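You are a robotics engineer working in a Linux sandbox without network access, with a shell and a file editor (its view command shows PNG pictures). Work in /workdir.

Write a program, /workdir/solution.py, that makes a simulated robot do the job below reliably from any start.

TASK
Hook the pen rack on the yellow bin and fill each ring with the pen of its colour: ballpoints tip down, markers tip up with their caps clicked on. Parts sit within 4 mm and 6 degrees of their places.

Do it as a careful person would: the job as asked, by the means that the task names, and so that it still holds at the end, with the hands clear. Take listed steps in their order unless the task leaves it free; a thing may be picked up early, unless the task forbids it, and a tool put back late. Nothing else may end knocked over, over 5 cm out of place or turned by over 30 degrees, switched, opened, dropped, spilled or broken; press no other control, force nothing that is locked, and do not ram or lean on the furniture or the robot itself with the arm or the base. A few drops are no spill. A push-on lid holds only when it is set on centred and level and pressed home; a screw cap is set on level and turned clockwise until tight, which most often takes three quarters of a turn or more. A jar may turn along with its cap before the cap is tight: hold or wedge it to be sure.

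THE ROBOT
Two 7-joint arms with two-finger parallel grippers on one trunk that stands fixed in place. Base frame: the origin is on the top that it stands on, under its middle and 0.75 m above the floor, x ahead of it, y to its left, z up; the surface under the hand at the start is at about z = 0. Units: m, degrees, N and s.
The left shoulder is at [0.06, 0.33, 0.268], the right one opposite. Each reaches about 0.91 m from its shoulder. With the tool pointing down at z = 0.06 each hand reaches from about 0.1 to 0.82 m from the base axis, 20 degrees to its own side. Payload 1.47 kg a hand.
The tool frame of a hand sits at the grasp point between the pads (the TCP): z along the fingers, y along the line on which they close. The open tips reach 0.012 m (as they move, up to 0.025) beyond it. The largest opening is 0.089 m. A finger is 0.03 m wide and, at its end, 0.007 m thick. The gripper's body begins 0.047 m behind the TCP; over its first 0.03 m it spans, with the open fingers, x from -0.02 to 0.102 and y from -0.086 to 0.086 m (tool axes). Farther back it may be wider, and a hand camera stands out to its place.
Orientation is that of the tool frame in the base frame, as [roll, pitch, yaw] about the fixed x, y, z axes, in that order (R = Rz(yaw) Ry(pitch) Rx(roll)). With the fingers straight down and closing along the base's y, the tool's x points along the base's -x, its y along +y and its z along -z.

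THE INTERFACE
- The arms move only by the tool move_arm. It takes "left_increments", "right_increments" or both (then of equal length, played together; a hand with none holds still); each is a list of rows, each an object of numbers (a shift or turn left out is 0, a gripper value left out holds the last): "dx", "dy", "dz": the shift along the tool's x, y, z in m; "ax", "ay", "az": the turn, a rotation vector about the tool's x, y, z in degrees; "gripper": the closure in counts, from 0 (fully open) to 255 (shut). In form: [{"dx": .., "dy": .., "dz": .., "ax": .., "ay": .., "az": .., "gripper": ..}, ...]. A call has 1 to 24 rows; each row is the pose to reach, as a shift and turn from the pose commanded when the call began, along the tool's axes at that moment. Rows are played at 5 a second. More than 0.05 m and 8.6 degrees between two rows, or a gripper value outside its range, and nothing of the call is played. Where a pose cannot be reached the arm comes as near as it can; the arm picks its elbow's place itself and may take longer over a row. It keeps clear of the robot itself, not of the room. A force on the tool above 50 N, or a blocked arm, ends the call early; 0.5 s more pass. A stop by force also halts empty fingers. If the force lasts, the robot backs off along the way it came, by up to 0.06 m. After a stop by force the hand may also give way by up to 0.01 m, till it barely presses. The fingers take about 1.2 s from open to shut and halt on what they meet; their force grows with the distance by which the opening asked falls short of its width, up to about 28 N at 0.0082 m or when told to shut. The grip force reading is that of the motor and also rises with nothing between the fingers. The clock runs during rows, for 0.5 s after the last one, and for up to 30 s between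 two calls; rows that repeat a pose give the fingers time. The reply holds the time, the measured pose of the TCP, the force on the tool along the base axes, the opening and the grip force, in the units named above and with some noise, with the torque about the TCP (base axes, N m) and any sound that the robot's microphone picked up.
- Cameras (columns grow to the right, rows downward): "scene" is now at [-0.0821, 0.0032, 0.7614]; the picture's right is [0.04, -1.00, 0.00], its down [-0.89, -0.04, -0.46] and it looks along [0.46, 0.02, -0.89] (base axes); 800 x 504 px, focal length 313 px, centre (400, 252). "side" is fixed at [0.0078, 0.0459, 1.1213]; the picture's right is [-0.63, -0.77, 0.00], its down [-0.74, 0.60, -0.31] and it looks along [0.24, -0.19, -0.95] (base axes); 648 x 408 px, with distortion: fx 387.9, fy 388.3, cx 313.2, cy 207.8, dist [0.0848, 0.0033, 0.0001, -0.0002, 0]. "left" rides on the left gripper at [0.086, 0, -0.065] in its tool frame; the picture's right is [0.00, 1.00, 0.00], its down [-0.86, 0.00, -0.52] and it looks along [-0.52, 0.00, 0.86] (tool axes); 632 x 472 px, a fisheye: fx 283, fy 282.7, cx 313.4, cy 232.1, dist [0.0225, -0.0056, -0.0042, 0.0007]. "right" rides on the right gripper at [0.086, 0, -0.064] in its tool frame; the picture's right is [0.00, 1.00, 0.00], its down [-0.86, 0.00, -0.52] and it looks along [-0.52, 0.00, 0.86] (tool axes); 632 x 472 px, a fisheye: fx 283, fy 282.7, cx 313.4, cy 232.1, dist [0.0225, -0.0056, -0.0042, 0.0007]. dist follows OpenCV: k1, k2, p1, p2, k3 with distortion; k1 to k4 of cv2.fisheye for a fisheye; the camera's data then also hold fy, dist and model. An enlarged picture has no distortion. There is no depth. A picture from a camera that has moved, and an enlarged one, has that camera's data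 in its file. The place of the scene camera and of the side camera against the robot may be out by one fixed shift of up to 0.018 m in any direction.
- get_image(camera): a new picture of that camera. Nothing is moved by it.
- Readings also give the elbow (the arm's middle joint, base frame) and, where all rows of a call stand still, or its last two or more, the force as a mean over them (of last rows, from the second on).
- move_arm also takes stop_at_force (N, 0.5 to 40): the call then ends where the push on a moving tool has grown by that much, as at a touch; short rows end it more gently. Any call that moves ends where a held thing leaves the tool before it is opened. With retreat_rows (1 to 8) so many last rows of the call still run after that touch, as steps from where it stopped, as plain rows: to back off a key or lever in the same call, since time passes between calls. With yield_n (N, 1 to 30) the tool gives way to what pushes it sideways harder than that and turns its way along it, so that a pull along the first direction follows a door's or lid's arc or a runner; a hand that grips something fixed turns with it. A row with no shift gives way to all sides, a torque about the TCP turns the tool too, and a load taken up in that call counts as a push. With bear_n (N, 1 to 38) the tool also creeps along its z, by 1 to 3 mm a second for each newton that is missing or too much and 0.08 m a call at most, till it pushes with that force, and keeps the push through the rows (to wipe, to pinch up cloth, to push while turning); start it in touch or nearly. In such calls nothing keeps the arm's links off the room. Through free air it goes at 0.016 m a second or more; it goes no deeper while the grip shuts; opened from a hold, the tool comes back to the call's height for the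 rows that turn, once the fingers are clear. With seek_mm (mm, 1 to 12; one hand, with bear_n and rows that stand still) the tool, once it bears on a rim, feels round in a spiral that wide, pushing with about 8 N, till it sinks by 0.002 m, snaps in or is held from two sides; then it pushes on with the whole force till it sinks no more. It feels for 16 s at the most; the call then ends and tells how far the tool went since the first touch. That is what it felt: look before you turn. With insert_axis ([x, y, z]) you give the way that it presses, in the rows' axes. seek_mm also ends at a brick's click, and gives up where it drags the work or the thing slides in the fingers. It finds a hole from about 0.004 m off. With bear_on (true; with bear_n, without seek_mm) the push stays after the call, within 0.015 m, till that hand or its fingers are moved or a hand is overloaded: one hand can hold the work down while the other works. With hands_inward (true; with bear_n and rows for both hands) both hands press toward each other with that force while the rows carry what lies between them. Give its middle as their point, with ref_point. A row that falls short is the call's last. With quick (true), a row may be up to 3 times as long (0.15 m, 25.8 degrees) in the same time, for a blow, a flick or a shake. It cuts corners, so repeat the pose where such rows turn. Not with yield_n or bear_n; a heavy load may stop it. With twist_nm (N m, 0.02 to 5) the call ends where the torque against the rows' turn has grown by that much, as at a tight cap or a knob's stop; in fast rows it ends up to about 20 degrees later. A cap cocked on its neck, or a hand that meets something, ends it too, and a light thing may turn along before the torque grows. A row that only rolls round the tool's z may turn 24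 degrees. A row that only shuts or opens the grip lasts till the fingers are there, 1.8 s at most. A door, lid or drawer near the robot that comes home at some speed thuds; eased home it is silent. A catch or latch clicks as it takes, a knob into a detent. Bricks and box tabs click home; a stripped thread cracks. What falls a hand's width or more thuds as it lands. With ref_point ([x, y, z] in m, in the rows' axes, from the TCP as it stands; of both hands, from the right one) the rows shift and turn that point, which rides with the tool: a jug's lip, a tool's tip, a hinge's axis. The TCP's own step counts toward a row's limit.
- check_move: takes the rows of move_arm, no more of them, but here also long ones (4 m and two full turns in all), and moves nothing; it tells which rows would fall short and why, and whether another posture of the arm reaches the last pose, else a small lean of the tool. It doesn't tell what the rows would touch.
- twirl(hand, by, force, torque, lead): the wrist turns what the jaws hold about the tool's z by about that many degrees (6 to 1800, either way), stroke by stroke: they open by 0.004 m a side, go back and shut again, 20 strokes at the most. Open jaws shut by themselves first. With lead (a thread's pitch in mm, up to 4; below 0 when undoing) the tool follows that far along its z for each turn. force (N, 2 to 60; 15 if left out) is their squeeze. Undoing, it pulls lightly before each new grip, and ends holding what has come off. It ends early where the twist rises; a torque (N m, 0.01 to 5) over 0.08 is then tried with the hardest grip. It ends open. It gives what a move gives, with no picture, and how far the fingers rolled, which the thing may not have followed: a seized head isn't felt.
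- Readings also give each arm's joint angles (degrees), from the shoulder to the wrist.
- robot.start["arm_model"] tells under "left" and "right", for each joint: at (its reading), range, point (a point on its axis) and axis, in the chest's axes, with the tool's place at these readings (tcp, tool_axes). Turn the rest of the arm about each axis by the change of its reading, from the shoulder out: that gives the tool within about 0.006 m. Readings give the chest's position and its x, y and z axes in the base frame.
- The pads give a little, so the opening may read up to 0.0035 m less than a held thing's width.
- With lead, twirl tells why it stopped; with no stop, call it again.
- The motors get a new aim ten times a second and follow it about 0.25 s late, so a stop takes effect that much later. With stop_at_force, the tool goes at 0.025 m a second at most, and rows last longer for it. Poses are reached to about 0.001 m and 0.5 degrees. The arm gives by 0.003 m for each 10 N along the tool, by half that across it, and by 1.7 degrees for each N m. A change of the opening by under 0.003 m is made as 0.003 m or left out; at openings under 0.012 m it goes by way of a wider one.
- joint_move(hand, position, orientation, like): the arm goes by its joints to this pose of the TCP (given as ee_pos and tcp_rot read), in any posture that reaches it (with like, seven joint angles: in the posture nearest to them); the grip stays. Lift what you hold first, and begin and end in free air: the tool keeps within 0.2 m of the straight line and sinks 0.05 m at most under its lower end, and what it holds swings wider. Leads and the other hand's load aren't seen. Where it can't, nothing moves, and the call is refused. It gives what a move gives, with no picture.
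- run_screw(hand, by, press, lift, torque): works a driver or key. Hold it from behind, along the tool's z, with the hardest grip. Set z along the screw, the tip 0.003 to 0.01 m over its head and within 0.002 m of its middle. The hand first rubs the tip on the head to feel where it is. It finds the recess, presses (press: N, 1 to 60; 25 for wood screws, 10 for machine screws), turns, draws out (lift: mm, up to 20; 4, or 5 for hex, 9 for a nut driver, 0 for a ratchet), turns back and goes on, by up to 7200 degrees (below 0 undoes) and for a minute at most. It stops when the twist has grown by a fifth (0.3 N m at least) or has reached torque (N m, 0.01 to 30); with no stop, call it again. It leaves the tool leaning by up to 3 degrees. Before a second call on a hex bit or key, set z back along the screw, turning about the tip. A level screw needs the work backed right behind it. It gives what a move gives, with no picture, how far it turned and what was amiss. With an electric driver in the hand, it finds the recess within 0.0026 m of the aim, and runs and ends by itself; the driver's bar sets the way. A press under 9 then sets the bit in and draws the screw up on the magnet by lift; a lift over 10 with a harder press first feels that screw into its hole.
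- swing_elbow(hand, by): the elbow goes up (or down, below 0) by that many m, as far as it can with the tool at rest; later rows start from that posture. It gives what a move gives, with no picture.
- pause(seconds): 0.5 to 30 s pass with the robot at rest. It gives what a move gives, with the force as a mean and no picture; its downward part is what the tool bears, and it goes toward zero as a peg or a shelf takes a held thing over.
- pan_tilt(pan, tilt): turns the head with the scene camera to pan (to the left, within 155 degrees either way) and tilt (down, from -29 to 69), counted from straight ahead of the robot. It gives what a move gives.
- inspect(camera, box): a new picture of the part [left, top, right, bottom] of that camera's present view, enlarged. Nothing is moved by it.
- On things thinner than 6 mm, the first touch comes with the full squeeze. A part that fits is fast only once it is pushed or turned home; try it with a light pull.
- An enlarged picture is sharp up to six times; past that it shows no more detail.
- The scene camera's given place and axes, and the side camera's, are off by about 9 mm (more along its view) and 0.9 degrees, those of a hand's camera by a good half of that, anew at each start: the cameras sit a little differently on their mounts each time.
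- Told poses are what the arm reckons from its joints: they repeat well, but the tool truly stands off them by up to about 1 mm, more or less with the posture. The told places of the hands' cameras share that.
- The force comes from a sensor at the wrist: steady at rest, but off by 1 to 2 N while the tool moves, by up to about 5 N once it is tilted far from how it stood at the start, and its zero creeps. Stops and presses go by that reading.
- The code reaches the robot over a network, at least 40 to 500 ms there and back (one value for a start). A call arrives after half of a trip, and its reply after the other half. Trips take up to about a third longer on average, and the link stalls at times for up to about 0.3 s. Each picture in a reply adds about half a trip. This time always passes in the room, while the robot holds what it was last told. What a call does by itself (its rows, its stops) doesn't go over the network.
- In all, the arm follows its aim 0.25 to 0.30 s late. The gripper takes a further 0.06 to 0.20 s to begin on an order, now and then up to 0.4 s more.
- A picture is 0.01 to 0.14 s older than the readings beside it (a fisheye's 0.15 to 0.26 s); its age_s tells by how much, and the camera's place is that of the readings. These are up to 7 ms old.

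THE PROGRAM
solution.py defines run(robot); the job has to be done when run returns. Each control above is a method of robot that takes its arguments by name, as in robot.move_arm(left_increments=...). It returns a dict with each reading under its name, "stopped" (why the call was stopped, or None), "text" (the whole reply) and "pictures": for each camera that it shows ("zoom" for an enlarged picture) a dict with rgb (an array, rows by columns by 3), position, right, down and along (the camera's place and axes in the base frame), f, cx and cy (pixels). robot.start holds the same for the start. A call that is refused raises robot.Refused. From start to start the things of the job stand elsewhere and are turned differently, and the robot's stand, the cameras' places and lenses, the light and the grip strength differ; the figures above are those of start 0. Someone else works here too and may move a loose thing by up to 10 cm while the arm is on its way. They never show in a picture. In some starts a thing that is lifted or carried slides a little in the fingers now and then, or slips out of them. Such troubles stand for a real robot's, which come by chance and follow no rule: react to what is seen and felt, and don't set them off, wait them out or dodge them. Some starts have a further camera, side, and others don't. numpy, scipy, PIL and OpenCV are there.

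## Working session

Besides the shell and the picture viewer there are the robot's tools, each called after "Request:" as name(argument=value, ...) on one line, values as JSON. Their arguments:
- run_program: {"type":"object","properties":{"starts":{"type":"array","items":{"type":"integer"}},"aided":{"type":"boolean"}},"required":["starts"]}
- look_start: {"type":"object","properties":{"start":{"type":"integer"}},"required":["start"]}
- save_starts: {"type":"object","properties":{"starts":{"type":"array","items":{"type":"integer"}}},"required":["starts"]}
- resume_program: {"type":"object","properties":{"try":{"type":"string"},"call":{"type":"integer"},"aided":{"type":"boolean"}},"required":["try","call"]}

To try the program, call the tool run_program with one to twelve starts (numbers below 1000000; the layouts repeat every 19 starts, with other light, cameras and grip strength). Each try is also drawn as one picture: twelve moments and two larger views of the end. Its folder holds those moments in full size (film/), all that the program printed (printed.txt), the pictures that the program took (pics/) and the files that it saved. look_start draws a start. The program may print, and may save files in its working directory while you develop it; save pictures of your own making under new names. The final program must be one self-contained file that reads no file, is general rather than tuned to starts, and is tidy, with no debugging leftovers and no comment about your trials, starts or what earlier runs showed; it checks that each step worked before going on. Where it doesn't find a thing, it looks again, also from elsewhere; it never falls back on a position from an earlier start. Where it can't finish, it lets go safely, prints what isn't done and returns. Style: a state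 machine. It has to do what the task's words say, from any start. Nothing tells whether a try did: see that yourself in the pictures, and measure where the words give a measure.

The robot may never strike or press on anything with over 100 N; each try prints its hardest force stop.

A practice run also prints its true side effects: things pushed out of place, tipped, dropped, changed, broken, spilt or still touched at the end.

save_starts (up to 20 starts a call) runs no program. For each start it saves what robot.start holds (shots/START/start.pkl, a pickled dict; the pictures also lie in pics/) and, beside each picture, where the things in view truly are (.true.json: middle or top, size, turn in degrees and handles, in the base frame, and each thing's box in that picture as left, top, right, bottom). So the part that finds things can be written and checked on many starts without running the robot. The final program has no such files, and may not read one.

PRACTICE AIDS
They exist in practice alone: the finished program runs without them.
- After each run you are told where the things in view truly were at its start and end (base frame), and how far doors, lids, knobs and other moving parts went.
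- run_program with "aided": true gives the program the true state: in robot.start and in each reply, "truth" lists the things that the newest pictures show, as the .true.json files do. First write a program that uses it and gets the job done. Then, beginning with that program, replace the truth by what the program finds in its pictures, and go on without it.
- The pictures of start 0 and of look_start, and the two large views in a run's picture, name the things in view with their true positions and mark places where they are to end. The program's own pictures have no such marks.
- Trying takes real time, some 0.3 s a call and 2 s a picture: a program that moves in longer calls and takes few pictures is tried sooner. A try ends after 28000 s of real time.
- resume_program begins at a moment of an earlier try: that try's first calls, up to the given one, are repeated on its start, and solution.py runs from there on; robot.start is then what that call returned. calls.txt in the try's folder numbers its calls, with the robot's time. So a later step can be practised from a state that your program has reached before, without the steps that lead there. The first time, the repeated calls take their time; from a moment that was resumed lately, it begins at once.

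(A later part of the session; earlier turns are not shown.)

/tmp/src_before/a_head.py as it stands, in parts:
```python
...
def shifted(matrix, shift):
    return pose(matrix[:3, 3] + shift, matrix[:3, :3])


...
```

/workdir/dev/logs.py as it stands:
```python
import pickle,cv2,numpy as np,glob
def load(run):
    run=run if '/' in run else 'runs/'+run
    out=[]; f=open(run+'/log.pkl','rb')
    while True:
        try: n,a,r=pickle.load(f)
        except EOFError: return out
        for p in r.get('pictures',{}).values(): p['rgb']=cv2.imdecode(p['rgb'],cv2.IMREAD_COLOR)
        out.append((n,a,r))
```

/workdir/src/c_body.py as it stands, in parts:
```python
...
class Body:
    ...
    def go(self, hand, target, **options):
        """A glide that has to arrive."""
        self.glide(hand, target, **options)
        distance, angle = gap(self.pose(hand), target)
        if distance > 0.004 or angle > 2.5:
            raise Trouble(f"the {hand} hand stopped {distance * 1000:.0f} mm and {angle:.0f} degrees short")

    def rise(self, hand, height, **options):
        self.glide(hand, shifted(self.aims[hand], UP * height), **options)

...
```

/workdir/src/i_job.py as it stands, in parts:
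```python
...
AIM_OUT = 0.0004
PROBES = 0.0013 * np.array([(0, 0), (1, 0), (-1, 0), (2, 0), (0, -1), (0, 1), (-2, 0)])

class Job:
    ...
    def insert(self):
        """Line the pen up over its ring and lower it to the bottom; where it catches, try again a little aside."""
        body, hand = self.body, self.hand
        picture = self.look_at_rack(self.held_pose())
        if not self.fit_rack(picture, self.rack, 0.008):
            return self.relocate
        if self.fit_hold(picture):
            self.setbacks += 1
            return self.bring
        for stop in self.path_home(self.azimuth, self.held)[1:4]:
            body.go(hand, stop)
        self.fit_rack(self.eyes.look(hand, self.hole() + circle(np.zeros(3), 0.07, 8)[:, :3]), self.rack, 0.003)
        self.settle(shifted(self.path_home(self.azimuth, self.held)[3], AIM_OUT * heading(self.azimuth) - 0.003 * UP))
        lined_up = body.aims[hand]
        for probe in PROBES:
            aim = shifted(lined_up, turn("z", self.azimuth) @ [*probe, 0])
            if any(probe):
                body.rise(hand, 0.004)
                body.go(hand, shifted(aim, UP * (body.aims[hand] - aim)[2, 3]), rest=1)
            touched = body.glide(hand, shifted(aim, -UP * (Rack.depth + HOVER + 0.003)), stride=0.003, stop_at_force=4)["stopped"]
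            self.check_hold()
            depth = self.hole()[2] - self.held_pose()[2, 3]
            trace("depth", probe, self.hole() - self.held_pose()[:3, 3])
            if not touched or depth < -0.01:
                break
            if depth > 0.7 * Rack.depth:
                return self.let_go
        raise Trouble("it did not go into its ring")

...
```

```bash
cd /workdir; python3 - <<'E'
import sys; sys.path.insert(0,'dev')
p='src/i_job.py'; s=open(p).read()
s=s.replace("[(0, 0), (1, 0), (-1, 0), (2, 0), (0, -1), (0, 1), (-2, 0)]","[(0, 0), (1, 0), (-1, 0), (2, 0), (0, -1), (0, 1), (-1, 1), (-1, -1), (-2, 0)]")
assert "body.rise(hand, 0.004)\n                body.go(hand, shifted(aim" in s
s=s.replace("body.rise(hand, 0.004)\n                body.go(hand, shifted(aim","body.rise(hand, 0.008)\n                body.go(hand, shifted(aim")
open(p,'w').write(s)
E
python3 dev/build.py; cat src/c_body.py
```

```text
# ---------------------------------------------------------------- moving the robot

def grip_counts(opening):
    return int(round(np.clip(255 * (1 - opening / FULL_OPENING), 0, 255)))


class Body:
    """The robot's controls, and its latest readings."""

    def __init__(self, robot):
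        self.robot = robot
        self.reading = robot.start
        chest = np.array(robot.start["chest position"])
        self.chains = {hand: Chain(robot.start["arm_model"][hand], chest) for hand in HANDS}
        self.aims = {hand: self.pose(hand) for hand in HANDS}
        self.views = dict(robot.start["pictures"])

    def act(self, control, **arguments):
        try:
            reply = getattr(self.robot, control)(**arguments)
        except self.robot.Refused as refusal:
            raise Refusal(f"{control} was refused: {refusal}") from None
        if "left_ee_pos" in reply:
            self.reading = reply
        self.views.update(reply.get("pictures") or {})
        return reply

    def pose(self, hand):
        return pose(self.reading[f"{hand}_ee_pos"], turn("xyz", self.reading[f"{hand}_tcp_rot"]))

    def posture(self, hand):
        return np.radians(self.reading[f"{hand}_joint angles"])

    def opening(self, hand):
        return self.reading[f"{hand}_gripper_width"]

    def force(self, hand):
        return np.array(self.reading.get(f"{hand}_mean force", self.reading[f"{hand}_contact_force"]))

    def moment(self, hand):
        return np.array(self.reading[f"{hand}_moment"])

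    def play(self, hand, rows, **options):
        return self.act("move_arm", **{f"{hand}_increments": rows}, **options)

    def glide(self, hand, target, stride=0.03, opening=None, rest=0, **options):
        """Move the tool in a straight line; `rest` rows at the end let it settle."""
        change = inverse(self.aims[hand]) @ target
        shift, twist = change[:3, 3], Rotation.from_matrix(change[:3, :3]).as_rotvec(degrees=True)
        count = min(24 - rest, max(1, math.ceil(np.linalg.norm(shift) / stride), math.ceil(np.linalg.norm(twist) / 7.5)))
        grip = {} if opening is None else {"gripper": grip_counts(opening)}
        rows = [dict(zip(("dx", "dy", "dz", "ax", "ay", "az"), (np.r_[shift, twist] * min(row / count, 1)).tolist()), **grip)
                for row in range(1, count + rest + 1)]
        reply = self.play(hand, rows, **options)
        distance, angle = gap(self.pose(hand), target)
        self.aims[hand] = target
        if reply["stopped"]:
            self.aims[hand] = shifted(target, self.pose(hand)[:3, 3] - target[:3, 3])
        elif "stop_at_force" not in options and (angle > 2.5 or distance > 0.004):
            self.aims[hand] = self.pose(hand)
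        return reply

    def go(self, hand, target, **options):
        """A glide that has to arrive."""
        self.glide(hand, target, **options)
        distance, angle = gap(self.pose(hand), target)
        if distance > 0.004 or angle > 2.5:
            raise Trouble(f"the {hand} hand stopped {distance * 1000:.0f} mm and {angle:.0f} degrees short")

    def rise(self, hand, height, **options):
        self.glide(hand, shifted(self.aims[hand], UP * height), **options)

    def set_opening(self, hand, opening):
        self.play(hand, [{"gripper": grip_counts(opening)}] * 2)
        return self.opening(hand)

    def swing(self, hand, posture):
        """Go by the joints to a nearby posture."""
        target = self.chains[hand].tool(posture[None])[0]
        self.act("joint_move", hand=hand, position=target[:3, 3].tolist(), orientation=roll_pitch_yaw(target), like=np.degrees(posture).tolist())
        self.aims[hand] = target
        if gap(self.pose(hand), target)[0] > 0.02:
            self.aims[hand] = self.pose(hand)
            raise Trouble(f"the {hand} arm was stopped on its way")


# ---------------------------------------------------------------- planning round the things in the room

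Box = namedtuple("Box", "frame half rounding")
Plan = namedtuple("Plan", "cost hand choice posture")
NO_BALLS = np.zeros((0, 4))
CLUTTER_HEIGHT = 0.06
UNSEEN_HEIGHT = 0.27
TALL_MARGIN = 0.02
TRAVEL_MARGINS = (0.03, 0.02, 0.012)
MOST_BULGE = 0.02
DETOUR_COST = 0.3


def solids_of(thing, place):
    return [Box(place @ pose(np.add(low, high) / 2), np.subtract(high, low) / 2, thing.rounding) for low, high in thing.boxes]


def distance_to_box(points, solid):
    beyond = np.abs((points - solid.frame[:3, 3]) @ solid.frame[:3, :3]) - solid.half
    return np.linalg.norm(np.maximum(beyond, 0), axis=-1) + np.minimum(beyond.max(axis=-1), 0) - solid.rounding


def least_gap(middles, radii, others, other_radii):
    squares = (middles ** 2).sum(-1)[..., :, None] + (others ** 2).sum(-1)[..., None, :] - 2 * middles @ np.swapaxes(others, -1, -2)
    return (np.sqrt(np.maximum(squares, 0)) - radii[:, None] - other_radii).min(axis=(-1, -2))


class Planner:
    """Finds postures and paths that keep clear of the table, the known things and the robot itself."""

    def __init__(self, body):
        self.body = body
        self.solids = []
        self.seen_around = None
        self.tall = None
        self.load = NO_BALLS
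        self.parked = {}
        self.random = np.random.default_rng(0)

    def carried(self, hand):
        return np.vstack([gripper_balls(self.body.opening(hand)), self.load])

    def avoid(self, points):
        """Keep clear of these points on tall things, of what is under them and of what may be a little above them."""
        if len(points):
            self.tall = cKDTree(np.vstack([points + UP * height for height in np.arange(-0.09, 0.1, 0.03)]))

    def room_clearance(self, middles, radii):
        clear = np.where(middles[..., 2] < radii - 0.0005, 0, 1.0)
        for solid in self.solids:
            clear = np.minimum(clear, distance_to_box(middles, solid))
        if self.tall is not None:
            clear = np.minimum(clear, self.tall.query(middles, distance_upper_bound=0.16)[0] - TALL_MARGIN)
        return clear - radii

    def room_for(self, paths, tool_balls):
        """The least room that each path (a list of the tool's poses) leaves to balls that ride on the tool."""
        paths = np.asarray(paths)
        middles = np.einsum("kmab,sb->kmsa", paths[..., :3, :3], tool_balls[:, :3]) + paths[:, :, None, :3, 3]
        return self.room_clearance(middles, tool_balls[:, 3]).min(axis=(1, 2))

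    def clutter_height(self, middles):
        """How high unlisted things may reach: low where the table has been looked over, high elsewhere."""
        if self.seen_around is None:
            return UNSEEN_HEIGHT
        distance = np.linalg.norm(middles[..., :2] - self.seen_around[:2], axis=-1)
        return np.interp(distance, (0.5, 0.65), (CLUTTER_HEIGHT, UNSEEN_HEIGHT))

    def clearance(self, hand, postures, tool_balls, planning=False):
        """The least room left to the tool by the things, to the arm by the things, and to both by the robot.
        In planning, the other arm counts as parked and the tool may go down among the clutter."""
        chain, other = self.body.chains[hand], HANDS[hand == "left"]
        middles, radii = chain.balls(postures, tool_balls)
        link = np.r_[chain.ball_link, np.full(len(tool_balls), 7)]
        room = self.room_clearance(middles, radii)
        over_clutter = np.minimum(room, middles[..., 2] - radii - self.clutter_height(middles))
        tool = (room if planning else over_clutter)[:, link == 7].min(axis=1)
        arm = over_clutter[:, (link >= 3) & (link < 7)].min(axis=1)
        other_posture = self.parked[other][0].posture if planning and other in self.parked else self.body.posture(other)
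        others, other_radii = self.body.chains[other].balls(other_posture[None], np.array(PALM_BALLS + [(0, 0, -0.01, 0.06)]))
        fixed = np.vstack([np.c_[others[0], other_radii], MAST_BALLS])
        own = least_gap(middles[:, link > 1], radii[link > 1], fixed[:, :3], fixed[:, 3])
        for inner, outer in ((link <= 1, link >= 4), (link == 2, link >= 5), (link == 3, link >= 6), (link == 4, link == 7)):
            own = np.minimum(own, least_gap(middles[:, inner], radii[inner], middles[:, outer], radii[outer]))
        return tool, arm, own

    def seeds(self, hand, count):
        chain = self.body.chains[hand]
        seeds = self.random.uniform(chain.low, chain.high, (count, 7))
        seeds[:, 1], seeds[:, 3] = self.random.uniform(-0.7, 1.2, count), self.random.uniform(1.0, 2.8, count)
        seeds[:, [0, 2, 4]] *= 0.7
        return seeds

    def plans(self, hand, choices, tool_balls, tries=24):
        """Postures to begin the choices in, the easiest first. A choice is a list of poses that the tool glides
        through; the first is in free air. Choices that can't be done are left out."""
        chain, now = self.body.chains[hand], self.body.posture(hand)
        choices = np.asarray(choices)
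        which = np.repeat(np.flatnonzero(self.room_for(choices, tool_balls) > 0), tries)
        postures = self.seeds(hand, len(which))
        postures[::tries] = now
        first, cost = None, np.zeros(len(which))
        for step in range(choices.shape[1]):
            if not len(which):
                return []
            before = postures
            postures, good = chain.solve(choices[which, step], before)
            first = postures if step == 0 else first
            good &= (step == 0) | (np.abs(postures - before).max(axis=1) < 0.9)
            which, postures, first, cost = which[good], postures[good], first[good], cost[good]
            tool, arm, own = self.clearance(hand, postures, tool_balls, planning=True)
            cost = cost + (chain.awkwardness(postures) + 2 * np.maximum(0, 1 - own / 0.05) ** 2 + np.maximum(0, 1 - arm / 0.08) ** 2
                           + 0.3 * np.maximum(0, 1 - tool / 0.02) ** 2 + 2 * np.maximum(0, 1 - tool / 0.003) ** 2) * 3 / choices.shape[1]
            good = (arm > 0.012) & (own > 0.015)
            which, postures, first, cost = which[good], postures[good], first[good], cost[good]
        elbows = np.einsum("nab,b->na", chain.links(first)[:, 3], np.r_[chain.points[3], 1])
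        cost = cost + 0.06 * np.abs(first - now).sum(axis=1) + 2 * (0.57 - elbows[:, 2])
        best = {}
        for index in np.argsort(cost):
            best.setdefault((which[index], *(first[index, [0, 4]] > 0)), Plan(cost[index], hand, int(which[index]), first[index]))
        return list(best.values())

    def is_clear(self, hand, start, end, margin):
        """Whether the straight way between two postures is free. Where an end is tight, the way may be as tight near it."""
        length = np.abs(end - start).max()
        along = np.linspace(0, length, max(4, int(length / 0.04)))
        tool, arm, own = self.clearance(hand, np.linspace(start, end, len(along)), self.carried(hand))
        for room, wanted in ((tool, margin), (arm, margin + 0.012), (own, 0.015)):
            allowed = np.minimum(wanted, np.minimum(room[0] + 0.075 * along, room[-1] + 0.075 * along[::-1]) - 0.003)
            if (room < allowed).any():
                return False
        return True

    def way(self, hand, goal, margin):
        """Postures that lead to the goal, if any do: the shortest free chain among random ones between here and there."""
        chain, start = self.body.chains[hand], self.body.posture(hand)
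        if self.is_clear(hand, start, goal, margin):
            return [goal]
        shares = self.random.uniform(-0.3, 1.3, (1500, 1)).clip(0, 1)
        vias = (start + shares * (goal - start) + self.random.normal(0, 1, (1500, 7)) * self.random.uniform(0.1, 0.8, (1500, 1))).clip(chain.low, chain.high)
        tool, arm, own = self.clearance(hand, vias, self.carried(hand))
        vias = vias[(tool > margin + 0.02) & (arm > margin + 0.03) & (own > 0.025) & (chain.tool(vias)[:, 2, 3] < 0.65) & (chain.awkwardness(vias) < 1.5)]
        stops = np.vstack([start, goal, vias[:250]])
        lengths = np.linalg.norm((stops[:, None] - stops) * [1, 1, 1, 1, 0.7, 0.7, 0.3], axis=2)
        lengths, free = lengths + 0.15 * lengths ** 2 + 0.6, set()
        for _ in range(700):
            toward = dijkstra(lengths, indices=1, return_predecessors=True)[1]
            route = [0]
            while toward[route[-1]] >= 0:
                route.append(toward[route[-1]])
            if route[-1] != 1:
                break
            for leg in zip(route, route[1:]):
                if leg not in free and not self.is_clear(hand, *stops[list(leg)], margin):
                    lengths[leg] = lengths[leg[::-1]] = np.inf
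                    break
                free.add(leg)
            else:
                return list(stops[route[1:]])
        return []

    def route(self, plans):
        """The easiest of an arm's plans to which there is a free way, and that way. A narrow one is the last resort."""
        hand = plans[0].hand
        start = self.body.posture(hand)
        for margin in TRAVEL_MARGINS:
            for plan in sorted(plans[:8], key=lambda plan: plan.cost + DETOUR_COST * (not self.is_clear(hand, start, plan.posture, margin)))[:4]:
                ends = self.way(hand, plan.posture, margin)
                if ends:
                    trace("route", margin, len(ends))
                    return plan, ends
        raise NoWay(f"the {hand} arm found no way")

    def follow(self, hand, end, longest=1.3):
        """Swing straight to a posture, in stretches so short and so nearly straight that the arm has to keep to them.
        Gives whether it did."""
        start = self.body.posture(hand)
        track = self.body.chains[hand].tool(np.linspace(start, end, 21))[:, :3, 3]
        bulge = np.linalg.norm(track - np.linspace(track[0], track[-1], 21), axis=1).max()
        count = math.ceil(max(np.abs(end - start)[:6].max() / longest, math.sqrt(bulge / MOST_BULGE), 0.5))
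        for posture in np.linspace(start, end, 1 + count)[1:]:
            try:
                self.body.swing(hand, posture)
                trace("swing", hand, np.round(np.degrees(self.body.posture(hand) - posture)), self.body.reading["time"])
            except Refusal:
                trace("refused", np.round(np.degrees(self.body.posture(hand))), np.round(np.degrees(posture)))
                if longest < 0.2:
                    raise
                self.follow(hand, posture, longest / 3)
            if np.abs(self.body.posture(hand) - posture).max() > 0.35:
                return False
        return True

    def travel(self, plans):
        """Swing an arm to one of its plans, and plan anew where it strays. Gives that plan."""
        hand = plans[0].hand
        for _ in range(4):
            plan, ends = self.route(plans)
            for end in ends:
                if not self.follow(hand, end):
                    break
            if np.all(np.less(gap(self.body.pose(hand), self.body.chains[hand].tool(plan.posture[None])[0]), (0.01, 3))):
                return plan
        raise NoWay(f"the {hand} arm did not keep to its way")
```

Request:
run_program(starts=[210,211,212,215,216,218,222,224,227,213,217,214], aided=true)

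```text
start 210: the program ran to its end; ended at 610 s after 428 calls; force stops 0; side effects: none; picture: runs/035_start210/film.png
truly, at the start (base frame, m): pen rack middle [0.487, 0.139, 0.038], turned 98.0 degrees; permanent marker middle [0.251, 0.098, 0.009], turned 14.0 degrees; chart marker middle [0.178, -0.211, 0.008], turned 169.0 degrees; chart marker middle [0.189, -0.29, 0.008], turned 167.0 degrees; chart marker middle [0.191, 0.273, 0.009], turned -83.0 degrees; ballpoint pen middle [0.27, 0.278, 0.005], turned 161.0 degrees; ballpoint pen middle [0.186, -0.023, 0.005], turned -173.0 degrees; ballpoint pen middle [0.486, 0.3, 0.005], turned -76.0 degrees; ballpoint pen middle [0.25, -0.075, 0.005], turned -1.0 degrees; marker cap middle [0.455, -0.3, 0.021], turned -125.0 degrees; marker cap middle [0.313, -0.261, 0.021], turned -43.0 degrees; parts bin middle [0.381, -0.086, 0.055], turned -89.0 degrees; marker cap middle [0.264, 0.045, 0.01], turned 14.0 degrees; mains module middle [0.41, -0.38, 0.023], turned -90.0 degrees; jack carrier middle [0.33, -0.38, 0.023], turned -90.0 degrees; blue pen button middle [0.418, 0.282, 0.005], slid to -0.0 (shut 0.0, open 0.005)
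truly, at the end (base frame, m): pen rack middle [0.381, -0.017, 0.106], turned -89.0 degrees; permanent marker middle [0.328, 0.002, 0.14], turned -156.0 degrees; chart marker middle [0.362, 0.003, 0.14], turned 105.0 degrees; chart marker middle [0.397, 0.004, 0.14], turned 92.0 degrees; chart marker middle [0.433, 0.004, 0.14], turned 92.0 degrees; ballpoint pen middle [0.331, -0.059, 0.137], turned 103.0 degrees; ballpoint pen middle [0.367, -0.056, 0.137], turned 105.0 degrees; ballpoint pen middle [0.399, -0.055, 0.137], turned 106.0 degrees; ballpoint pen middle [0.437, -0.055, 0.137], turned 103.0 degrees; marker cap middle [0.362, 0.003, 0.194], turned -136.0 degrees; marker cap middle [0.397, 0.004, 0.194], turned -144.0 degrees
truly, parts that move: blue pen button slides from 0 (shut) to 5 (open) mm: -0 at the start, -0 to -0 on the way, -0 at the end; white pen button slides from 0 (shut) to 5 (open) mm: -0 at the start, -0 to -0 on the way, -0 at the end; red pen button slides from 0 (shut) to 5 (open) mm: -0 at the start, -0 to -0 on the way, -0 at the end; clear pen button slides from 0 (shut) to 5 (open) mm: -0 at the start, -0 to -0 on the way, -0 at the end; cable box lid turns from 0 (shut) to 105 (open) degrees: -0 at the start, -0 to -0 on the way, -0 at the end
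The rack is on the bin and all pens are in it.
sim 610 s, real 876 s, calls 428

start 211: the program ran to its end; ended at 969 s after 531 calls; force stops 0; side effects: none; picture: runs/035_start211/film.png
truly, at the start (base frame, m): pen rack middle [0.54, 0.169, 0.038], turned -99.0 degrees; permanent marker middle [0.249, 0.1, 0.009], turned 4.0 degrees; chart marker middle [0.27, -0.24, 0.008], turned -173.0 degrees; chart marker middle [0.216, -0.306, 0.008], turned 99.0 degrees; chart marker middle [0.19, 0.255, 0.009], turned -74.0 degrees; ballpoint pen middle [0.274, 0.256, 0.005], turned 155.0 degrees; ballpoint pen middle [0.203, -0.119, 0.005], turned 175.0 degrees; ballpoint pen middle [0.444, 0.28, 0.005], turned -106.0 degrees; ballpoint pen middle [0.256, -0.121, 0.005], turned 1.0 degrees; marker cap middle [0.492, -0.305, 0.021], turned -34.0 degrees; marker cap middle [0.441, -0.301, 0.021], turned 6.0 degrees; mains module middle [0.41, -0.38, 0.023], turned -90.0 degrees; jack carrier middle [0.33, -0.38, 0.023], turned -90.0 degrees; parts bin middle [0.381, -0.086, 0.055], turned -89.0 degrees; jack carrier middle [0.41, -0.45, 0.023], turned -90.0 degrees; blank module middle [0.25, -0.38, 0.023], turned -90.0 degrees
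truly, at the end (base frame, m): pen rack middle [0.381, -0.015, 0.106], turned -90.0 degrees; permanent marker middle [0.329, 0.005, 0.14], turned -16.0 degrees; chart marker middle [0.364, 0.004, 0.14], turned -120.0 degrees; chart marker middle [0.398, 0.004, 0.14], turned -87.0 degrees; chart marker middle [0.434, 0.004, 0.14], turned -90.0 degrees; ballpoint pen middle [0.328, -0.056, 0.137], turned 120.0 degrees; ballpoint pen middle [0.367, -0.055, 0.137], turned 105.0 degrees; ballpoint pen middle [0.4, -0.055, 0.137], turned 108.0 degrees; ballpoint pen middle [0.437, -0.056, 0.137], turned 102.0 degrees; marker cap middle [0.364, 0.004, 0.194], turned -39.0 degrees; marker cap middle [0.398, 0.004, 0.194], turned 68.0 degrees
truly, parts that move: clear pen button slides from 0 (shut) to 5 (open) mm: -0 at the start, -0 to -0 on the way, -0 at the end; white pen button slides from 0 (shut) to 5 (open) mm: -0 at the start, -0 to -0 on the way, -0 at the end; cable box lid turns from 0 (shut) to 105 (open) degrees: -0 at the start, -0 to -0 on the way, -0 at the end; blue pen button slides from 0 (shut) to 5 (open) mm: -0 at the start, -0 to -0 on the way, -0 at the end; red pen button slides from 0 (shut) to 5 (open) mm: -0 at the start, -0 to -0 on the way, -0 at the end
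The rack is on the bin and all pens are in it.
sim 969 s, real 1263 s, calls 531

start 212: the program ran to its end; ended at 845 s after 605 calls; force stops 2, the hardest at 50 N; side effects: outlet panel leaflet was pushed out of place; picture: runs/035_start212/film.png
truly, at the start (base frame, m): pen rack middle [0.454, 0.133, 0.038], turned -102.0 degrees; permanent marker middle [0.248, 0.108, 0.009], turned 6.0 degrees; chart marker middle [0.196, -0.233, 0.008], turned 172.0 degrees; chart marker middle [0.26, -0.298, 0.008], turned 178.0 degrees; chart marker middle [0.17, 0.228, 0.009], turned -80.0 degrees; ballpoint pen middle [0.298, 0.201, 0.005], turned -172.0 degrees; ballpoint pen middle [0.187, -0.046, 0.005], turned 176.0 degrees; ballpoint pen middle [0.427, 0.291, 0.005], turned -88.0 degrees; ballpoint pen middle [0.244, -0.109, 0.005], turned 2.0 degrees; marker cap middle [0.413, -0.281, 0.021], turned -5.0 degrees; marker cap middle [0.347, -0.246, 0.021], turned 115.0 degrees; mains module middle [0.41, -0.38, 0.023], turned -90.0 degrees; jack carrier middle [0.33, -0.38, 0.023], turned -90.0 degrees; parts bin middle [0.381, -0.086, 0.055], turned -89.0 degrees; blank module middle [0.25, -0.38, 0.023], turned -90.0 degrees; clear pen button middle [0.247, -0.18, 0.005], slid to -0.0 (shut 0.0, open 0.005)
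truly, at the end (base frame, m): pen rack middle [0.379, -0.06, 0.106], turned -93.0 degrees; permanent marker middle [0.328, -0.037, 0.14], turned 57.0 degrees; chart marker middle [0.362, -0.039, 0.14], turned 91.0 degrees; chart marker middle [0.398, -0.041, 0.14], turned 89.0 degrees; chart marker middle [0.432, -0.042, 0.14], turned 84.0 degrees; ballpoint pen middle [0.327, -0.095, 0.137], turned 117.0 degrees; ballpoint pen middle [0.362, -0.101, 0.137], turned 106.0 degrees; ballpoint pen middle [0.395, -0.104, 0.137], turned 117.0 degrees; ballpoint pen middle [0.429, -0.105, 0.137], turned 104.0 degrees; marker cap middle [0.362, -0.039, 0.194], turned 109.0 degrees; marker cap middle [0.439, -0.183, 0.014], turned 2.0 degrees
truly, parts that move: clear pen button slides from 0 (shut) to 5 (open) mm: -0 at the start, -0 to -0 on the way, -0 at the end; white pen button slides from 0 (shut) to 5 (open) mm: -0 at the start, -0 to -0 on the way, -0 at the end; blue pen button slides from 0 (shut) to 5 (open) mm: -0 at the start, -0 to -0 on the way, -0 at the end; cable box lid turns from 0 (shut) to 105 (open) degrees: -0 at the start, -0 to -0 on the way, -0 at the end; red pen button slides from 0 (shut) to 5 (open) mm: -0 at the start, -0 to -0 on the way, -0 at the end
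black: joint_move was refused: it found no way there; nothing moved
black: joint_move was refused: it found no way there; nothing moved
black: joint_move was refused: it found no way there; nothing moved
black: joint_move was refused: it found no way there; nothing moved
purple cap: the right arm was stopped on its way
purple cap: the right arm was stopped on its way
purple cap: the right arm was stopped on its way
purple cap: the right arm was stopped on its way
purple cap: the right arm was stopped on its way
purple cap: the right arm was stopped on its way
blue: the right hand stopped 6 mm and 1 degrees short
blue: the right hand stopped 8 mm and 1 degrees short
blue: the right hand stopped 9 mm and 1 degrees short
blue: the right hand stopped 8 mm and 1 degrees short
blue: the right hand stopped 7 mm and 1 degrees short
blue: it is not in the fingers
blue: the right hand stopped 6 mm and 1 degrees short
blue: the right hand stopped 6 mm and 1 degrees short
blue: the right hand stopped 6 mm and 1 degrees short
Not done: purple cap.
sim 844 s, real 1256 s, calls 605

start 215: the program ran to its end; ended at 826 s after 487 calls; force stops 0; side effects: none; picture: runs/035_start215/film.png
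truly, at the start (base frame, m): pen rack middle [0.438, 0.136, 0.038], turned -80.0 degrees; permanent marker middle [0.245, 0.102, 0.009], turned 21.0 degrees; chart marker middle [0.164, -0.204, 0.008], turned 179.0 degrees; chart marker middle [0.218, -0.25, 0.008], turned 176.0 degrees; chart marker middle [0.175, 0.29, 0.009], turned -97.0 degrees; ballpoint pen middle [0.304, 0.271, 0.005], turned 169.0 degrees; ballpoint pen middle [0.188, -0.05, 0.005], turned -162.0 degrees; ballpoint pen middle [0.475, 0.301, 0.005], turned -111.0 degrees; ballpoint pen middle [0.254, -0.106, 0.005], turned -13.0 degrees; marker cap middle [0.406, -0.249, 0.021], turned 41.0 degrees; marker cap middle [0.487, -0.275, 0.021], turned 121.0 degrees; parts bin middle [0.381, -0.086, 0.055], turned -89.0 degrees; marker cap middle [0.265, 0.052, 0.01], turned 21.0 degrees; mains module middle [0.41, -0.38, 0.023], turned -90.0 degrees; jack carrier middle [0.33, -0.38, 0.023], turned -90.0 degrees; blank module middle [0.25, -0.38, 0.023], turned -90.0 degrees
truly, at the end (base frame, m): pen rack middle [0.379, -0.015, 0.106], turned -88.0 degrees; permanent marker middle [0.326, 0.004, 0.14], turned 52.0 degrees; chart marker middle [0.36, 0.004, 0.14], turned 105.0 degrees; chart marker middle [0.396, 0.005, 0.14], turned 91.0 degrees; chart marker middle [0.432, 0.006, 0.14], turned -77.0 degrees; ballpoint pen middle [0.331, -0.057, 0.137], turned 122.0 degrees; ballpoint pen middle [0.365, -0.057, 0.137], turned 106.0 degrees; ballpoint pen middle [0.402, -0.054, 0.137], turned 92.0 degrees; ballpoint pen middle [0.435, -0.052, 0.137], turned 105.0 degrees; marker cap middle [0.36, 0.004, 0.194], turned 86.0 degrees; marker cap middle [0.396, 0.005, 0.194], turned 146.0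 degrees
truly, parts that move: white pen button slides from 0 (shut) to 5 (open) mm: -0 at the start, -0 to -0 on the way, -0 at the end; cable box lid turns from 0 (shut) to 105 (open) degrees: -0 at the start, -0 to -0 on the way, -0 at the end; blue pen button slides from 0 (shut) to 5 (open) mm: -0 at the start, -0 to -0 on the way, -0 at the end; clear pen button slides from 0 (shut) to 5 (open) mm: -0 at the start, -0 to -0 on the way, -0 at the end; red pen button slides from 0 (shut) to 5 (open) mm: -0 at the start, -0 to -0 on the way, -0 at the end
The rack is on the bin and all pens are in it.
sim 825 s, real 1131 s, calls 487

start 216: the program ran to its end; ended at 689 s after 466 calls; force stops 0; side effects: none; picture: runs/035_start216/film.png
truly, at the start (base frame, m): pen rack middle [0.489, 0.131, 0.038], turned -97.0 degrees; permanent marker middle [0.247, 0.105, 0.009], turned 16.0 degrees; chart marker middle [0.176, -0.222, 0.008], turned -180.0 degrees; chart marker middle [0.2, -0.274, 0.008], turned 176.0 degrees; chart marker middle [0.081, 0.206, 0.009], turned -134.0 degrees; ballpoint pen middle [0.301, 0.296, 0.005], turned -166.0 degrees; ballpoint pen middle [0.194, -0.058, 0.005], turned 175.0 degrees; ballpoint pen middle [0.465, 0.29, 0.005], turned -47.0 degrees; ballpoint pen middle [0.264, -0.092, 0.005], turned 7.0 degrees; marker cap middle [0.507, -0.342, 0.021], turned 93.0 degrees; marker cap middle [0.392, -0.254, 0.021], turned -145.0 degrees; jack carrier middle [0.33, -0.38, 0.023], turned -90.0 degrees; mains module middle [0.41, -0.38, 0.023], turned -90.0 degrees; parts bin middle [0.381, -0.086, 0.055], turned -89.0 degrees; blank module middle [0.25, -0.38, 0.023], turned -90.0 degrees;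 clear pen button middle [0.274, -0.162, 0.005], slid to -0.0 (shut 0.0, open 0.005)
truly, at the end (base frame, m): pen rack middle [0.379, -0.017, 0.106], turned -90.0 degrees; permanent marker middle [0.327, 0.003, 0.14], turned -34.0 degrees; chart marker middle [0.362, 0.003, 0.14], turned 105.0 degrees; chart marker middle [0.396, 0.003, 0.14], turned 91.0 degrees; chart marker middle [0.431, 0.003, 0.14], turned 106.0 degrees; ballpoint pen middle [0.328, -0.059, 0.137], turned 121.0 degrees; ballpoint pen middle [0.364, -0.059, 0.137], turned 108.0 degrees; ballpoint pen middle [0.399, -0.055, 0.137], turned 105.0 degrees; ballpoint pen middle [0.433, -0.055, 0.137], turned 103.0 degrees; marker cap middle [0.362, 0.003, 0.194], turned 171.0 degrees; marker cap middle [0.396, 0.003, 0.194], turned -100.0 degrees
truly, parts that move: clear pen button slides from 0 (shut) to 5 (open) mm: -0 at the start, -0 to -0 on the way, -0 at the end; white pen button slides from 0 (shut) to 5 (open) mm: -0 at the start, -0 to -0 on the way, -0 at the end; blue pen button slides from 0 (shut) to 5 (open) mm: -0 at the start, -0 to -0 on the way, -0 at the end; cable box lid turns from 0 (shut) to 105 (open) degrees: -0 at the start, -0 to -0 on the way, -0 at the end; red pen button slides from 0 (shut) to 5 (open) mm: -0 at the start, -0 to -0 on the way, -0 at the end
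The rack is on the bin and all pens are in it.
sim 689 s, real 993 s, calls 466

start 218: the program ran to its end; ended at 959 s after 559 calls; force stops 0; side effects: none; picture: runs/035_start218/film.png
truly, at the start (base frame, m): pen rack middle [0.435, 0.176, 0.038], turned -91.0 degrees; permanent marker middle [0.239, 0.145, 0.009], turned 10.0 degrees; chart marker middle [0.206, -0.205, 0.008], turned 179.0 degrees; chart marker middle [0.249, -0.256, 0.008], turned -179.0 degrees; chart marker middle [0.18, 0.34, 0.009], turned -100.0 degrees; ballpoint pen middle [0.282, 0.244, 0.005], turned -178.0 degrees; ballpoint pen middle [0.178, -0.006, 0.005], turned 165.0 degrees; ballpoint pen middle [0.494, 0.333, 0.005], turned -96.0 degrees; ballpoint pen middle [0.261, -0.089, 0.005], turned 10.0 degrees; marker cap middle [0.5, 0.026, 0.021], turned 41.0 degrees; marker cap middle [0.41, -0.241, 0.021], turned -41.0 degrees; parts bin middle [0.381, -0.036, 0.055], turned -89.0 degrees; clear pen button middle [0.275, -0.158, 0.005], slid to -0.0 (shut 0.0, open 0.005); jack carrier middle [0.33, -0.33, 0.023], turned -90.0 degrees; mains module middle [0.41, -0.33, 0.023], turned -90.0 degrees; cable box lid middle [0.506, -0.05, -0.001], turned to -0.0 degrees (shut 0.0, open 105.0)
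truly, at the end (base frame, m): pen rack middle [0.419, 0.038, 0.106], turned -90.0 degrees; permanent marker middle [0.366, 0.059, 0.14], turned -151.0 degrees; chart marker middle [0.4, 0.059, 0.14], turned -122.0 degrees; chart marker middle [0.436, 0.059, 0.14], turned -90.0 degrees; chart marker middle [0.471, 0.058, 0.14], turned -90.0 degrees; ballpoint pen middle [0.369, -0.001, 0.137], turned 121.0 degrees; ballpoint pen middle [0.405, -0.003, 0.137], turned 107.0 degrees; ballpoint pen middle [0.439, -0.002, 0.137], turned 90.0 degrees; ballpoint pen middle [0.473, 0.0, 0.137], turned 102.0 degrees; marker cap middle [0.4, 0.059, 0.194], turned 55.0 degrees; marker cap middle [0.436, 0.059, 0.194], turned -27.0 degrees
truly, parts that move: clear pen button slides from 0 (shut) to 5 (open) mm: -0 at the start, -0 to -0 on the way, -0 at the end; cable box lid turns from 0 (shut) to 105 (open) degrees: -0 at the start, -0 to -0 on the way, -0 at the end; blue pen button slides from 0 (shut) to 5 (open) mm: -0 at the start, -0 to -0 on the way, -0 at the end; white pen button slides from 0 (shut) to 5 (open) mm: -0 at the start, -0 to -0 on the way, -0 at the end; red pen button slides from 0 (shut) to 5 (open) mm: -0 at the start, -0 to -0 on the way, -0 at the end
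blue: it did not go into its ring
The rack is on the bin and all pens are in it.
sim 959 s, real 1274 s, calls 559

start 222: the program ran to its end; ended at 735 s after 474 calls; force stops 0; side effects: none; picture: runs/035_start222/film.png
truly, at the start (base frame, m): pen rack middle [0.477, 0.154, 0.038], turned 85.0 degrees; permanent marker middle [0.243, 0.081, 0.009], turned 9.0 degrees; chart marker middle [0.249, -0.25, 0.008], turned -175.0 degrees; chart marker middle [0.237, -0.298, 0.008], turned 177.0 degrees; chart marker middle [0.207, 0.245, 0.009], turned -91.0 degrees; ballpoint pen middle [0.294, 0.304, 0.005], turned 171.0 degrees; ballpoint pen middle [0.182, -0.094, 0.005], turned 165.0 degrees; ballpoint pen middle [0.476, 0.275, 0.005], turned -89.0 degrees; ballpoint pen middle [0.26, -0.135, 0.005], turned 16.0 degrees; marker cap middle [0.386, -0.271, 0.021], turned 83.0 degrees; marker cap middle [0.461, -0.298, 0.021], turned -136.0 degrees; parts bin middle [0.381, -0.086, 0.055], turned -89.0 degrees; mains module middle [0.41, -0.38, 0.023], turned -90.0 degrees; clear pen button middle [0.28, -0.203, 0.005], slid to -0.0 (shut 0.0, open 0.005); jack carrier middle [0.33, -0.38, 0.023], turned -90.0 degrees; cable box lid middle [0.506, -0.1, -0.001], turned to -0.0 degrees (shut 0.0, open 105.0)
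truly, at the end (base frame, m): pen rack middle [0.38, -0.016, 0.106], turned -90.0 degrees; permanent marker middle [0.327, 0.004, 0.14], turned -14.0 degrees; chart marker middle [0.362, 0.005, 0.14], turned -117.0 degrees; chart marker middle [0.397, 0.005, 0.14], turned -86.0 degrees; chart marker middle [0.433, 0.005, 0.14], turned -90.0 degrees; ballpoint pen middle [0.328, -0.06, 0.137], turned -30.0 degrees; ballpoint pen middle [0.362, -0.055, 0.137], turned 105.0 degrees; ballpoint pen middle [0.399, -0.053, 0.137], turned 105.0 degrees; ballpoint pen middle [0.436, -0.057, 0.137], turned 76.0 degrees; marker cap middle [0.362, 0.005, 0.194], turned 124.0 degrees; marker cap middle [0.397, 0.005, 0.194], turned -55.0 degrees
truly, parts that move: clear pen button slides from 0 (shut) to 5 (open) mm: -0 at the start, -0 to -0 on the way, -0 at the end; cable box lid turns from 0 (shut) to 105 (open) degrees: -0 at the start, -0 to -0 on the way, -0 at the end; white pen button slides from 0 (shut) to 5 (open) mm: -0 at the start, -0 to -0 on the way, -0 at the end; blue pen button slides from 0 (shut) to 5 (open) mm: -0 at the start, -0 to -0 on the way, -0 at the end; red pen button slides from 0 (shut) to 5 (open) mm: -0 at the start, -0 to -0 on the way, -0 at the end
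The rack is on the bin and all pens are in it.
sim 735 s, real 1008 s, calls 474

start 224: the program ran to its end; ended at 841 s after 469 calls; force stops 0; side effects: none; picture: runs/035_start224/film.png
truly, at the start (base frame, m): pen rack middle [0.491, 0.009, 0.038], turned -89.0 degrees; permanent marker middle [0.231, 0.013, 0.009], turned 20.0 degrees; chart marker middle [0.214, -0.316, 0.008], turned -176.0 degrees; chart marker middle [0.271, -0.387, 0.008], turned -122.0 degrees; chart marker middle [0.139, 0.145, 0.009], turned -74.0 degrees; ballpoint pen middle [0.28, 0.161, 0.005], turned 157.0 degrees; ballpoint pen middle [0.195, -0.216, 0.005], turned -158.0 degrees; ballpoint pen middle [0.485, 0.183, 0.005], turned -76.0 degrees; ballpoint pen middle [0.256, -0.152, 0.005], turned 1.0 degrees; marker cap middle [0.382, -0.334, 0.021], turned -61.0 degrees; marker cap middle [0.497, -0.134, 0.021], turned 114.0 degrees; mains module middle [0.41, -0.48, 0.023], turned -90.0 degrees; jack carrier middle [0.41, -0.55, 0.023], turned -90.0 degrees; jack carrier middle [0.33, -0.48, 0.023], turned -90.0 degrees; fuse module middle [0.33, -0.55, 0.023], turned -90.0 degrees; video module middle [0.41, -0.62, 0.023], turned -90.0 degrees
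truly, at the end (base frame, m): pen rack middle [0.377, -0.116, 0.106], turned -89.0 degrees; permanent marker middle [0.324, -0.096, 0.14], turned -28.0 degrees; chart marker middle [0.359, -0.096, 0.14], turned -89.0 degrees; chart marker middle [0.393, -0.096, 0.14], turned 91.0 degrees; chart marker middle [0.429, -0.095, 0.14], turned -88.0 degrees; ballpoint pen middle [0.326, -0.155, 0.137], turned 119.0 degrees; ballpoint pen middle [0.363, -0.155, 0.137], turned 106.0 degrees; ballpoint pen middle [0.398, -0.155, 0.137], turned 106.0 degrees; ballpoint pen middle [0.431, -0.157, 0.137], turned 103.0 degrees; marker cap middle [0.359, -0.096, 0.194], turned -4.0 degrees; marker cap middle [0.393, -0.096, 0.194], turned 128.0 degrees
truly, parts that move: clear pen button slides from 0 (shut) to 5 (open) mm: -0 at the start, -0 to -0 on the way, -0 at the end; white pen button slides from 0 (shut) to 5 (open) mm: -0 at the start, -0 to -0 on the way, -0 at the end; red pen button slides from 0 (shut) to 5 (open) mm: -0 at the start, -0 to -0 on the way, -0 at the end; cable box lid turns from 0 (shut) to 105 (open) degrees: -0 at the start, -0 to -0 on the way, -0 at the end; blue pen button slides from 0 (shut) to 5 (open) mm: -0 at the start, -0 to -0 on the way, -0 at the end
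The rack is on the bin and all pens are in it.
sim 840 s, real 1111 s, calls 469

start 227: the program ran to its end; ended at 677 s after 467 calls; force stops 0; side effects: none; picture: runs/035_start227/film.png
truly, at the start (base frame, m): pen rack middle [0.413, 0.136, 0.038], turned -99.0 degrees; permanent marker middle [0.252, 0.098, 0.009], turned 14.0 degrees; chart marker middle [0.177, -0.209, 0.008], turned -173.0 degrees; chart marker middle [0.233, -0.292, 0.008], turned 167.0 degrees; chart marker middle [0.131, 0.203, 0.009], turned -65.0 degrees; ballpoint pen middle [0.271, 0.278, 0.005], turned 167.0 degrees; ballpoint pen middle [0.196, -0.095, 0.005], turned 169.0 degrees; ballpoint pen middle [0.427, 0.298, 0.005], turned -90.0 degrees; ballpoint pen middle [0.257, -0.088, 0.005], turned 8.0 degrees; marker cap middle [0.375, -0.238, 0.021], turned 73.0 degrees; marker cap middle [0.424, -0.289, 0.021], turned -11.0 degrees; mains module middle [0.41, -0.38, 0.023], turned -90.0 degrees; jack carrier middle [0.41, -0.45, 0.023], turned -90.0 degrees; jack carrier middle [0.33, -0.38, 0.023], turned -90.0 degrees; fuse module middle [0.33, -0.45, 0.023], turned -90.0 degrees; pen bin leaflet middle [0.671, -0.231, 0.133], turned -89.0 degrees
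truly, at the end (base frame, m): pen rack middle [0.381, -0.019, 0.106], turned -89.0 degrees; permanent marker middle [0.328, 0.0, 0.14], turned -33.0 degrees; chart marker middle [0.363, 0.001, 0.14], turned -104.0 degrees; chart marker middle [0.398, 0.001, 0.14], turned -84.0 degrees; chart marker middle [0.433, 0.001, 0.14], turned -74.0 degrees; ballpoint pen middle [0.33, -0.061, 0.137], turned 117.0 degrees; ballpoint pen middle [0.367, -0.058, 0.137], turned 106.0 degrees; ballpoint pen middle [0.401, -0.061, 0.137], turned 105.0 degrees; ballpoint pen middle [0.434, -0.057, 0.137], turned 102.0 degrees; marker cap middle [0.363, 0.001, 0.194], turned 8.0 degrees; marker cap middle [0.398, 0.001, 0.194], turned 93.0 degrees
truly, parts that move: white pen button slides from 0 (shut) to 5 (open) mm: -0 at the start, -0 to -0 on the way, -0 at the end; cable box lid turns from 0 (shut) to 105 (open) degrees: -0 at the start, -0 to -0 on the way, -0 at the end; clear pen button slides from 0 (shut) to 5 (open) mm: -0 at the start, -0 to -0 on the way, -0 at the end; blue pen button slides from 0 (shut) to 5 (open) mm: -0 at the start, -0 to -0 on the way, -0 at the end; red pen button slides from 0 (shut) to 5 (open) mm: -0 at the start, -0 to -0 on the way, -0 at the end
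The rack is on the bin and all pens are in it.
sim 677 s, real 971 s, calls 467

start 213: the program ran to its end; ended at 735 s after 526 calls; force stops 0; side effects: none; picture: runs/035_start213/film.png
truly, at the start (base frame, m): pen rack middle [0.448, 0.149, 0.038], turned 117.0 degrees; permanent marker middle [0.242, 0.104, 0.009], turned 17.0 degrees; chart marker middle [0.27, -0.243, 0.008], turned -175.0 degrees; chart marker middle [0.257, -0.285, 0.008], turned -179.0 degrees; chart marker middle [0.204, 0.3, 0.009], turned -91.0 degrees; ballpoint pen middle [0.303, 0.232, 0.005], turned -171.0 degrees; ballpoint pen middle [0.2, -0.078, 0.005], turned -179.0 degrees; ballpoint pen middle [0.456, 0.308, 0.005], turned -87.0 degrees; ballpoint pen middle [0.241, -0.129, 0.005], turned 1.0 degrees; marker cap middle [0.474, -0.267, 0.021], turned 60.0 degrees; parts bin middle [0.381, -0.086, 0.055], turned -89.0 degrees; clear pen button middle [0.244, -0.199, 0.005], slid to -0.0 (shut 0.0, open 0.005); cable box lid middle [0.506, -0.1, -0.001], turned to -0.0 degrees (shut 0.0, open 105.0); marker cap middle [0.258, 0.052, 0.01], turned 17.0 degrees; jack carrier middle [0.33, -0.38, 0.023], turned -90.0 degrees; mains module middle [0.41, -0.38, 0.023], turned -90.0 degrees
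truly, at the end (base frame, m): pen rack middle [0.378, -0.014, 0.106], turned -90.0 degrees; permanent marker middle [0.325, 0.007, 0.14], turned 59.0 degrees; chart marker middle [0.36, 0.007, 0.14], turned -119.0 degrees; chart marker middle [0.396, 0.007, 0.14], turned -91.0 degrees; chart marker middle [0.431, 0.006, 0.14], turned 78.0 degrees; ballpoint pen middle [0.325, -0.055, 0.137], turned 106.0 degrees; ballpoint pen middle [0.364, -0.052, 0.137], turned 105.0 degrees; ballpoint pen middle [0.399, -0.055, 0.137], turned 105.0 degrees; ballpoint pen middle [0.43, -0.052, 0.137], turned 145.0 degrees; marker cap middle [0.36, 0.007, 0.194], turned 154.0 degrees; marker cap middle [0.396, 0.006, 0.194], turned 35.0 degrees
truly, parts that move: clear pen button slides from 0 (shut) to 5 (open) mm: -0 at the start, -0 to -0 on the way, -0 at the end; cable box lid turns from 0 (shut) to 105 (open) degrees: -0 at the start, -0 to -0 on the way, -0 at the end; blue pen button slides from 0 (shut) to 5 (open) mm: -0 at the start, -0 to -0 on the way, -0 at the end; white pen button slides from 0 (shut) to 5 (open) mm: -0 at the start, -0 to -0 on the way, -0 at the end; red pen button slides from 0 (shut) to 5 (open) mm: -0 at the start, -0 to -0 on the way, -0 at the end
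black: joint_move was refused: it found no way there; nothing moved
black: joint_move was refused: it found no way there; nothing moved
red: it did not go into its ring
clear: it did not go into its ring
The rack is on the bin and all pens are in it.
sim 734 s, real 1049 s, calls 526

start 217: the program ran to its end; ended at 716 s after 474 calls; force stops 0; side effects: none; picture: runs/035_start217/film.png
truly, at the start (base frame, m): pen rack middle [0.45, 0.544, 0.038], turned -97.0 degrees; permanent marker middle [0.239, 0.505, 0.009], turned 26.0 degrees; chart marker middle [0.203, 0.175, 0.008], turned 175.0 degrees; chart marker middle [0.277, 0.101, 0.008], turned 129.0 degrees; chart marker middle [0.133, 0.635, 0.009], turned -113.0 degrees; ballpoint pen middle [0.277, 0.667, 0.005], turned 164.0 degrees; ballpoint pen middle [0.191, 0.301, 0.005], turned 165.0 degrees; ballpoint pen middle [0.404, 0.672, 0.005], turned -112.0 degrees; ballpoint pen middle [0.267, 0.337, 0.005], turned 5.0 degrees; marker cap middle [0.311, 0.152, 0.021], turned -150.0 degrees; marker cap middle [0.4, 0.12, 0.021], turned -176.0 degrees; marker cap middle [0.112, 0.585, 0.009], turned -113.0 degrees; mains module middle [0.41, 0.02, 0.023], turned -90.0 degrees; jack carrier middle [0.33, 0.02, 0.023], turned -90.0 degrees; jack carrier middle [0.41, -0.05, 0.023], turned -90.0 degrees; fuse module middle [0.33, -0.05, 0.023], turned -90.0 degrees
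truly, at the end (base frame, m): pen rack middle [0.414, 0.382, 0.106], turned -90.0 degrees; permanent marker middle [0.362, 0.403, 0.14], turned -7.0 degrees; chart marker middle [0.396, 0.403, 0.14], turned 106.0 degrees; chart marker middle [0.431, 0.403, 0.14], turned 91.0 degrees; chart marker middle [0.467, 0.403, 0.14], turned -59.0 degrees; ballpoint pen middle [0.365, 0.34, 0.137], turned 106.0 degrees; ballpoint pen middle [0.401, 0.343, 0.137], turned 106.0 degrees; ballpoint pen middle [0.435, 0.34, 0.137], turned 75.0 degrees; ballpoint pen middle [0.469, 0.34, 0.137], turned 76.0 degrees; marker cap middle [0.396, 0.403, 0.194], turned -72.0 degrees; marker cap middle [0.431, 0.402, 0.194], turned -134.0 degrees
truly, parts that move: blue pen button slides from 0 (shut) to 5 (open) mm: -0 at the start, -0 to -0 on the way, -0 at the end; cable box lid turns from 0 (shut) to 105 (open) degrees: -0 at the start, -0 to -0 on the way, -0 at the end; clear pen button slides from 0 (shut) to 5 (open) mm: -0 at the start, -0 to -0 on the way, -0 at the end; white pen button slides from 0 (shut) to 5 (open) mm: -0 at the start, -0 to -0 on the way, -0 at the end; red pen button slides from 0 (shut) to 5 (open) mm: -0 at the start, -0 to -0 on the way, -0 at the end
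The rack is on the bin and all pens are in it.
sim 716 s, real 1023 s, calls 474

start 214: the program ran to its end; ended at 878 s after 577 calls; force stops 6, the hardest at 64 N; side effects: outlet panel leaflet was pushed out of place; picture: runs/035_start214/film.png
truly, at the start (base frame, m): pen rack middle [0.518, 0.539, 0.038], turned -84.0 degrees; permanent marker middle [0.246, 0.502, 0.009], turned 16.0 degrees; chart marker middle [0.189, 0.199, 0.008], turned 170.0 degrees; chart marker middle [0.206, 0.089, 0.008], turned 179.0 degrees; chart marker middle [0.108, 0.651, 0.009], turned -104.0 degrees; ballpoint pen middle [0.281, 0.69, 0.005], turned 154.0 degrees; ballpoint pen middle [0.211, 0.339, 0.005], turned -176.0 degrees; ballpoint pen middle [0.437, 0.697, 0.005], turned -101.0 degrees; ballpoint pen middle [0.253, 0.309, 0.005], turned -7.0 degrees; marker cap middle [0.361, 0.154, 0.021], turned -79.0 degrees; marker cap middle [0.422, 0.095, 0.021], turned 140.0 degrees; mains module middle [0.41, 0.02, 0.023], turned -90.0 degrees; jack carrier middle [0.41, -0.05, 0.023], turned -90.0 degrees; jack carrier middle [0.33, 0.02, 0.023], turned -90.0 degrees; fuse module middle [0.33, -0.05, 0.023], turned -90.0 degrees; video module middle [0.41, -0.12, 0.023], turned -90.0 degrees
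truly, at the end (base frame, m): pen rack middle [0.379, 0.386, 0.106], turned -89.0 degrees; permanent marker middle [0.326, 0.405, 0.14], turned 13.0 degrees; chart marker middle [0.36, 0.406, 0.14], turned 107.0 degrees; chart marker middle [0.395, 0.407, 0.14], turned 89.0 degrees; chart marker middle [0.431, 0.408, 0.14], turned -58.0 degrees; ballpoint pen middle [0.33, 0.347, 0.137], turned 106.0 degrees; ballpoint pen middle [0.363, 0.348, 0.137], turned 105.0 degrees; ballpoint pen middle [0.4, 0.345, 0.137], turned 78.0 degrees; ballpoint pen middle [0.107, 0.644, 0.005], turned 167.0 degrees; marker cap middle [0.36, 0.406, 0.194], turned 5.0 degrees; marker cap middle [0.395, 0.407, 0.194], turned -135.0 degrees
truly, parts that move: blue pen button slides from 0 (shut) to 5 (open) mm: -0 at the start, -0 to -0 on the way, -0 at the end; white pen button slides from 0 (shut) to 5 (open) mm: -0 at the start, -0 to -0 on the way, -0 at the end; cable box lid turns from 0 (shut) to 105 (open) degrees: -0 at the start, -0 to -0 on the way, -0 at the end; clear pen button slides from 0 (shut) to 5 (open) mm: -0 at the start, -0 to -0 on the way, -0 at the end; red pen button slides from 0 (shut) to 5 (open) mm: -0 at the start, -0 to -0 on the way, -0 at the end
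blue: it did not go into its ring
clear: the right arm was stopped on its way
clear: the right arm was stopped on its way
clear: the right arm was stopped on its way
clear: the right arm was stopped on its way
clear: the right arm was stopped on its way
clear: the right arm was stopped on its way
Not done: clear.
sim 878 s, real 1282 s, calls 577
```

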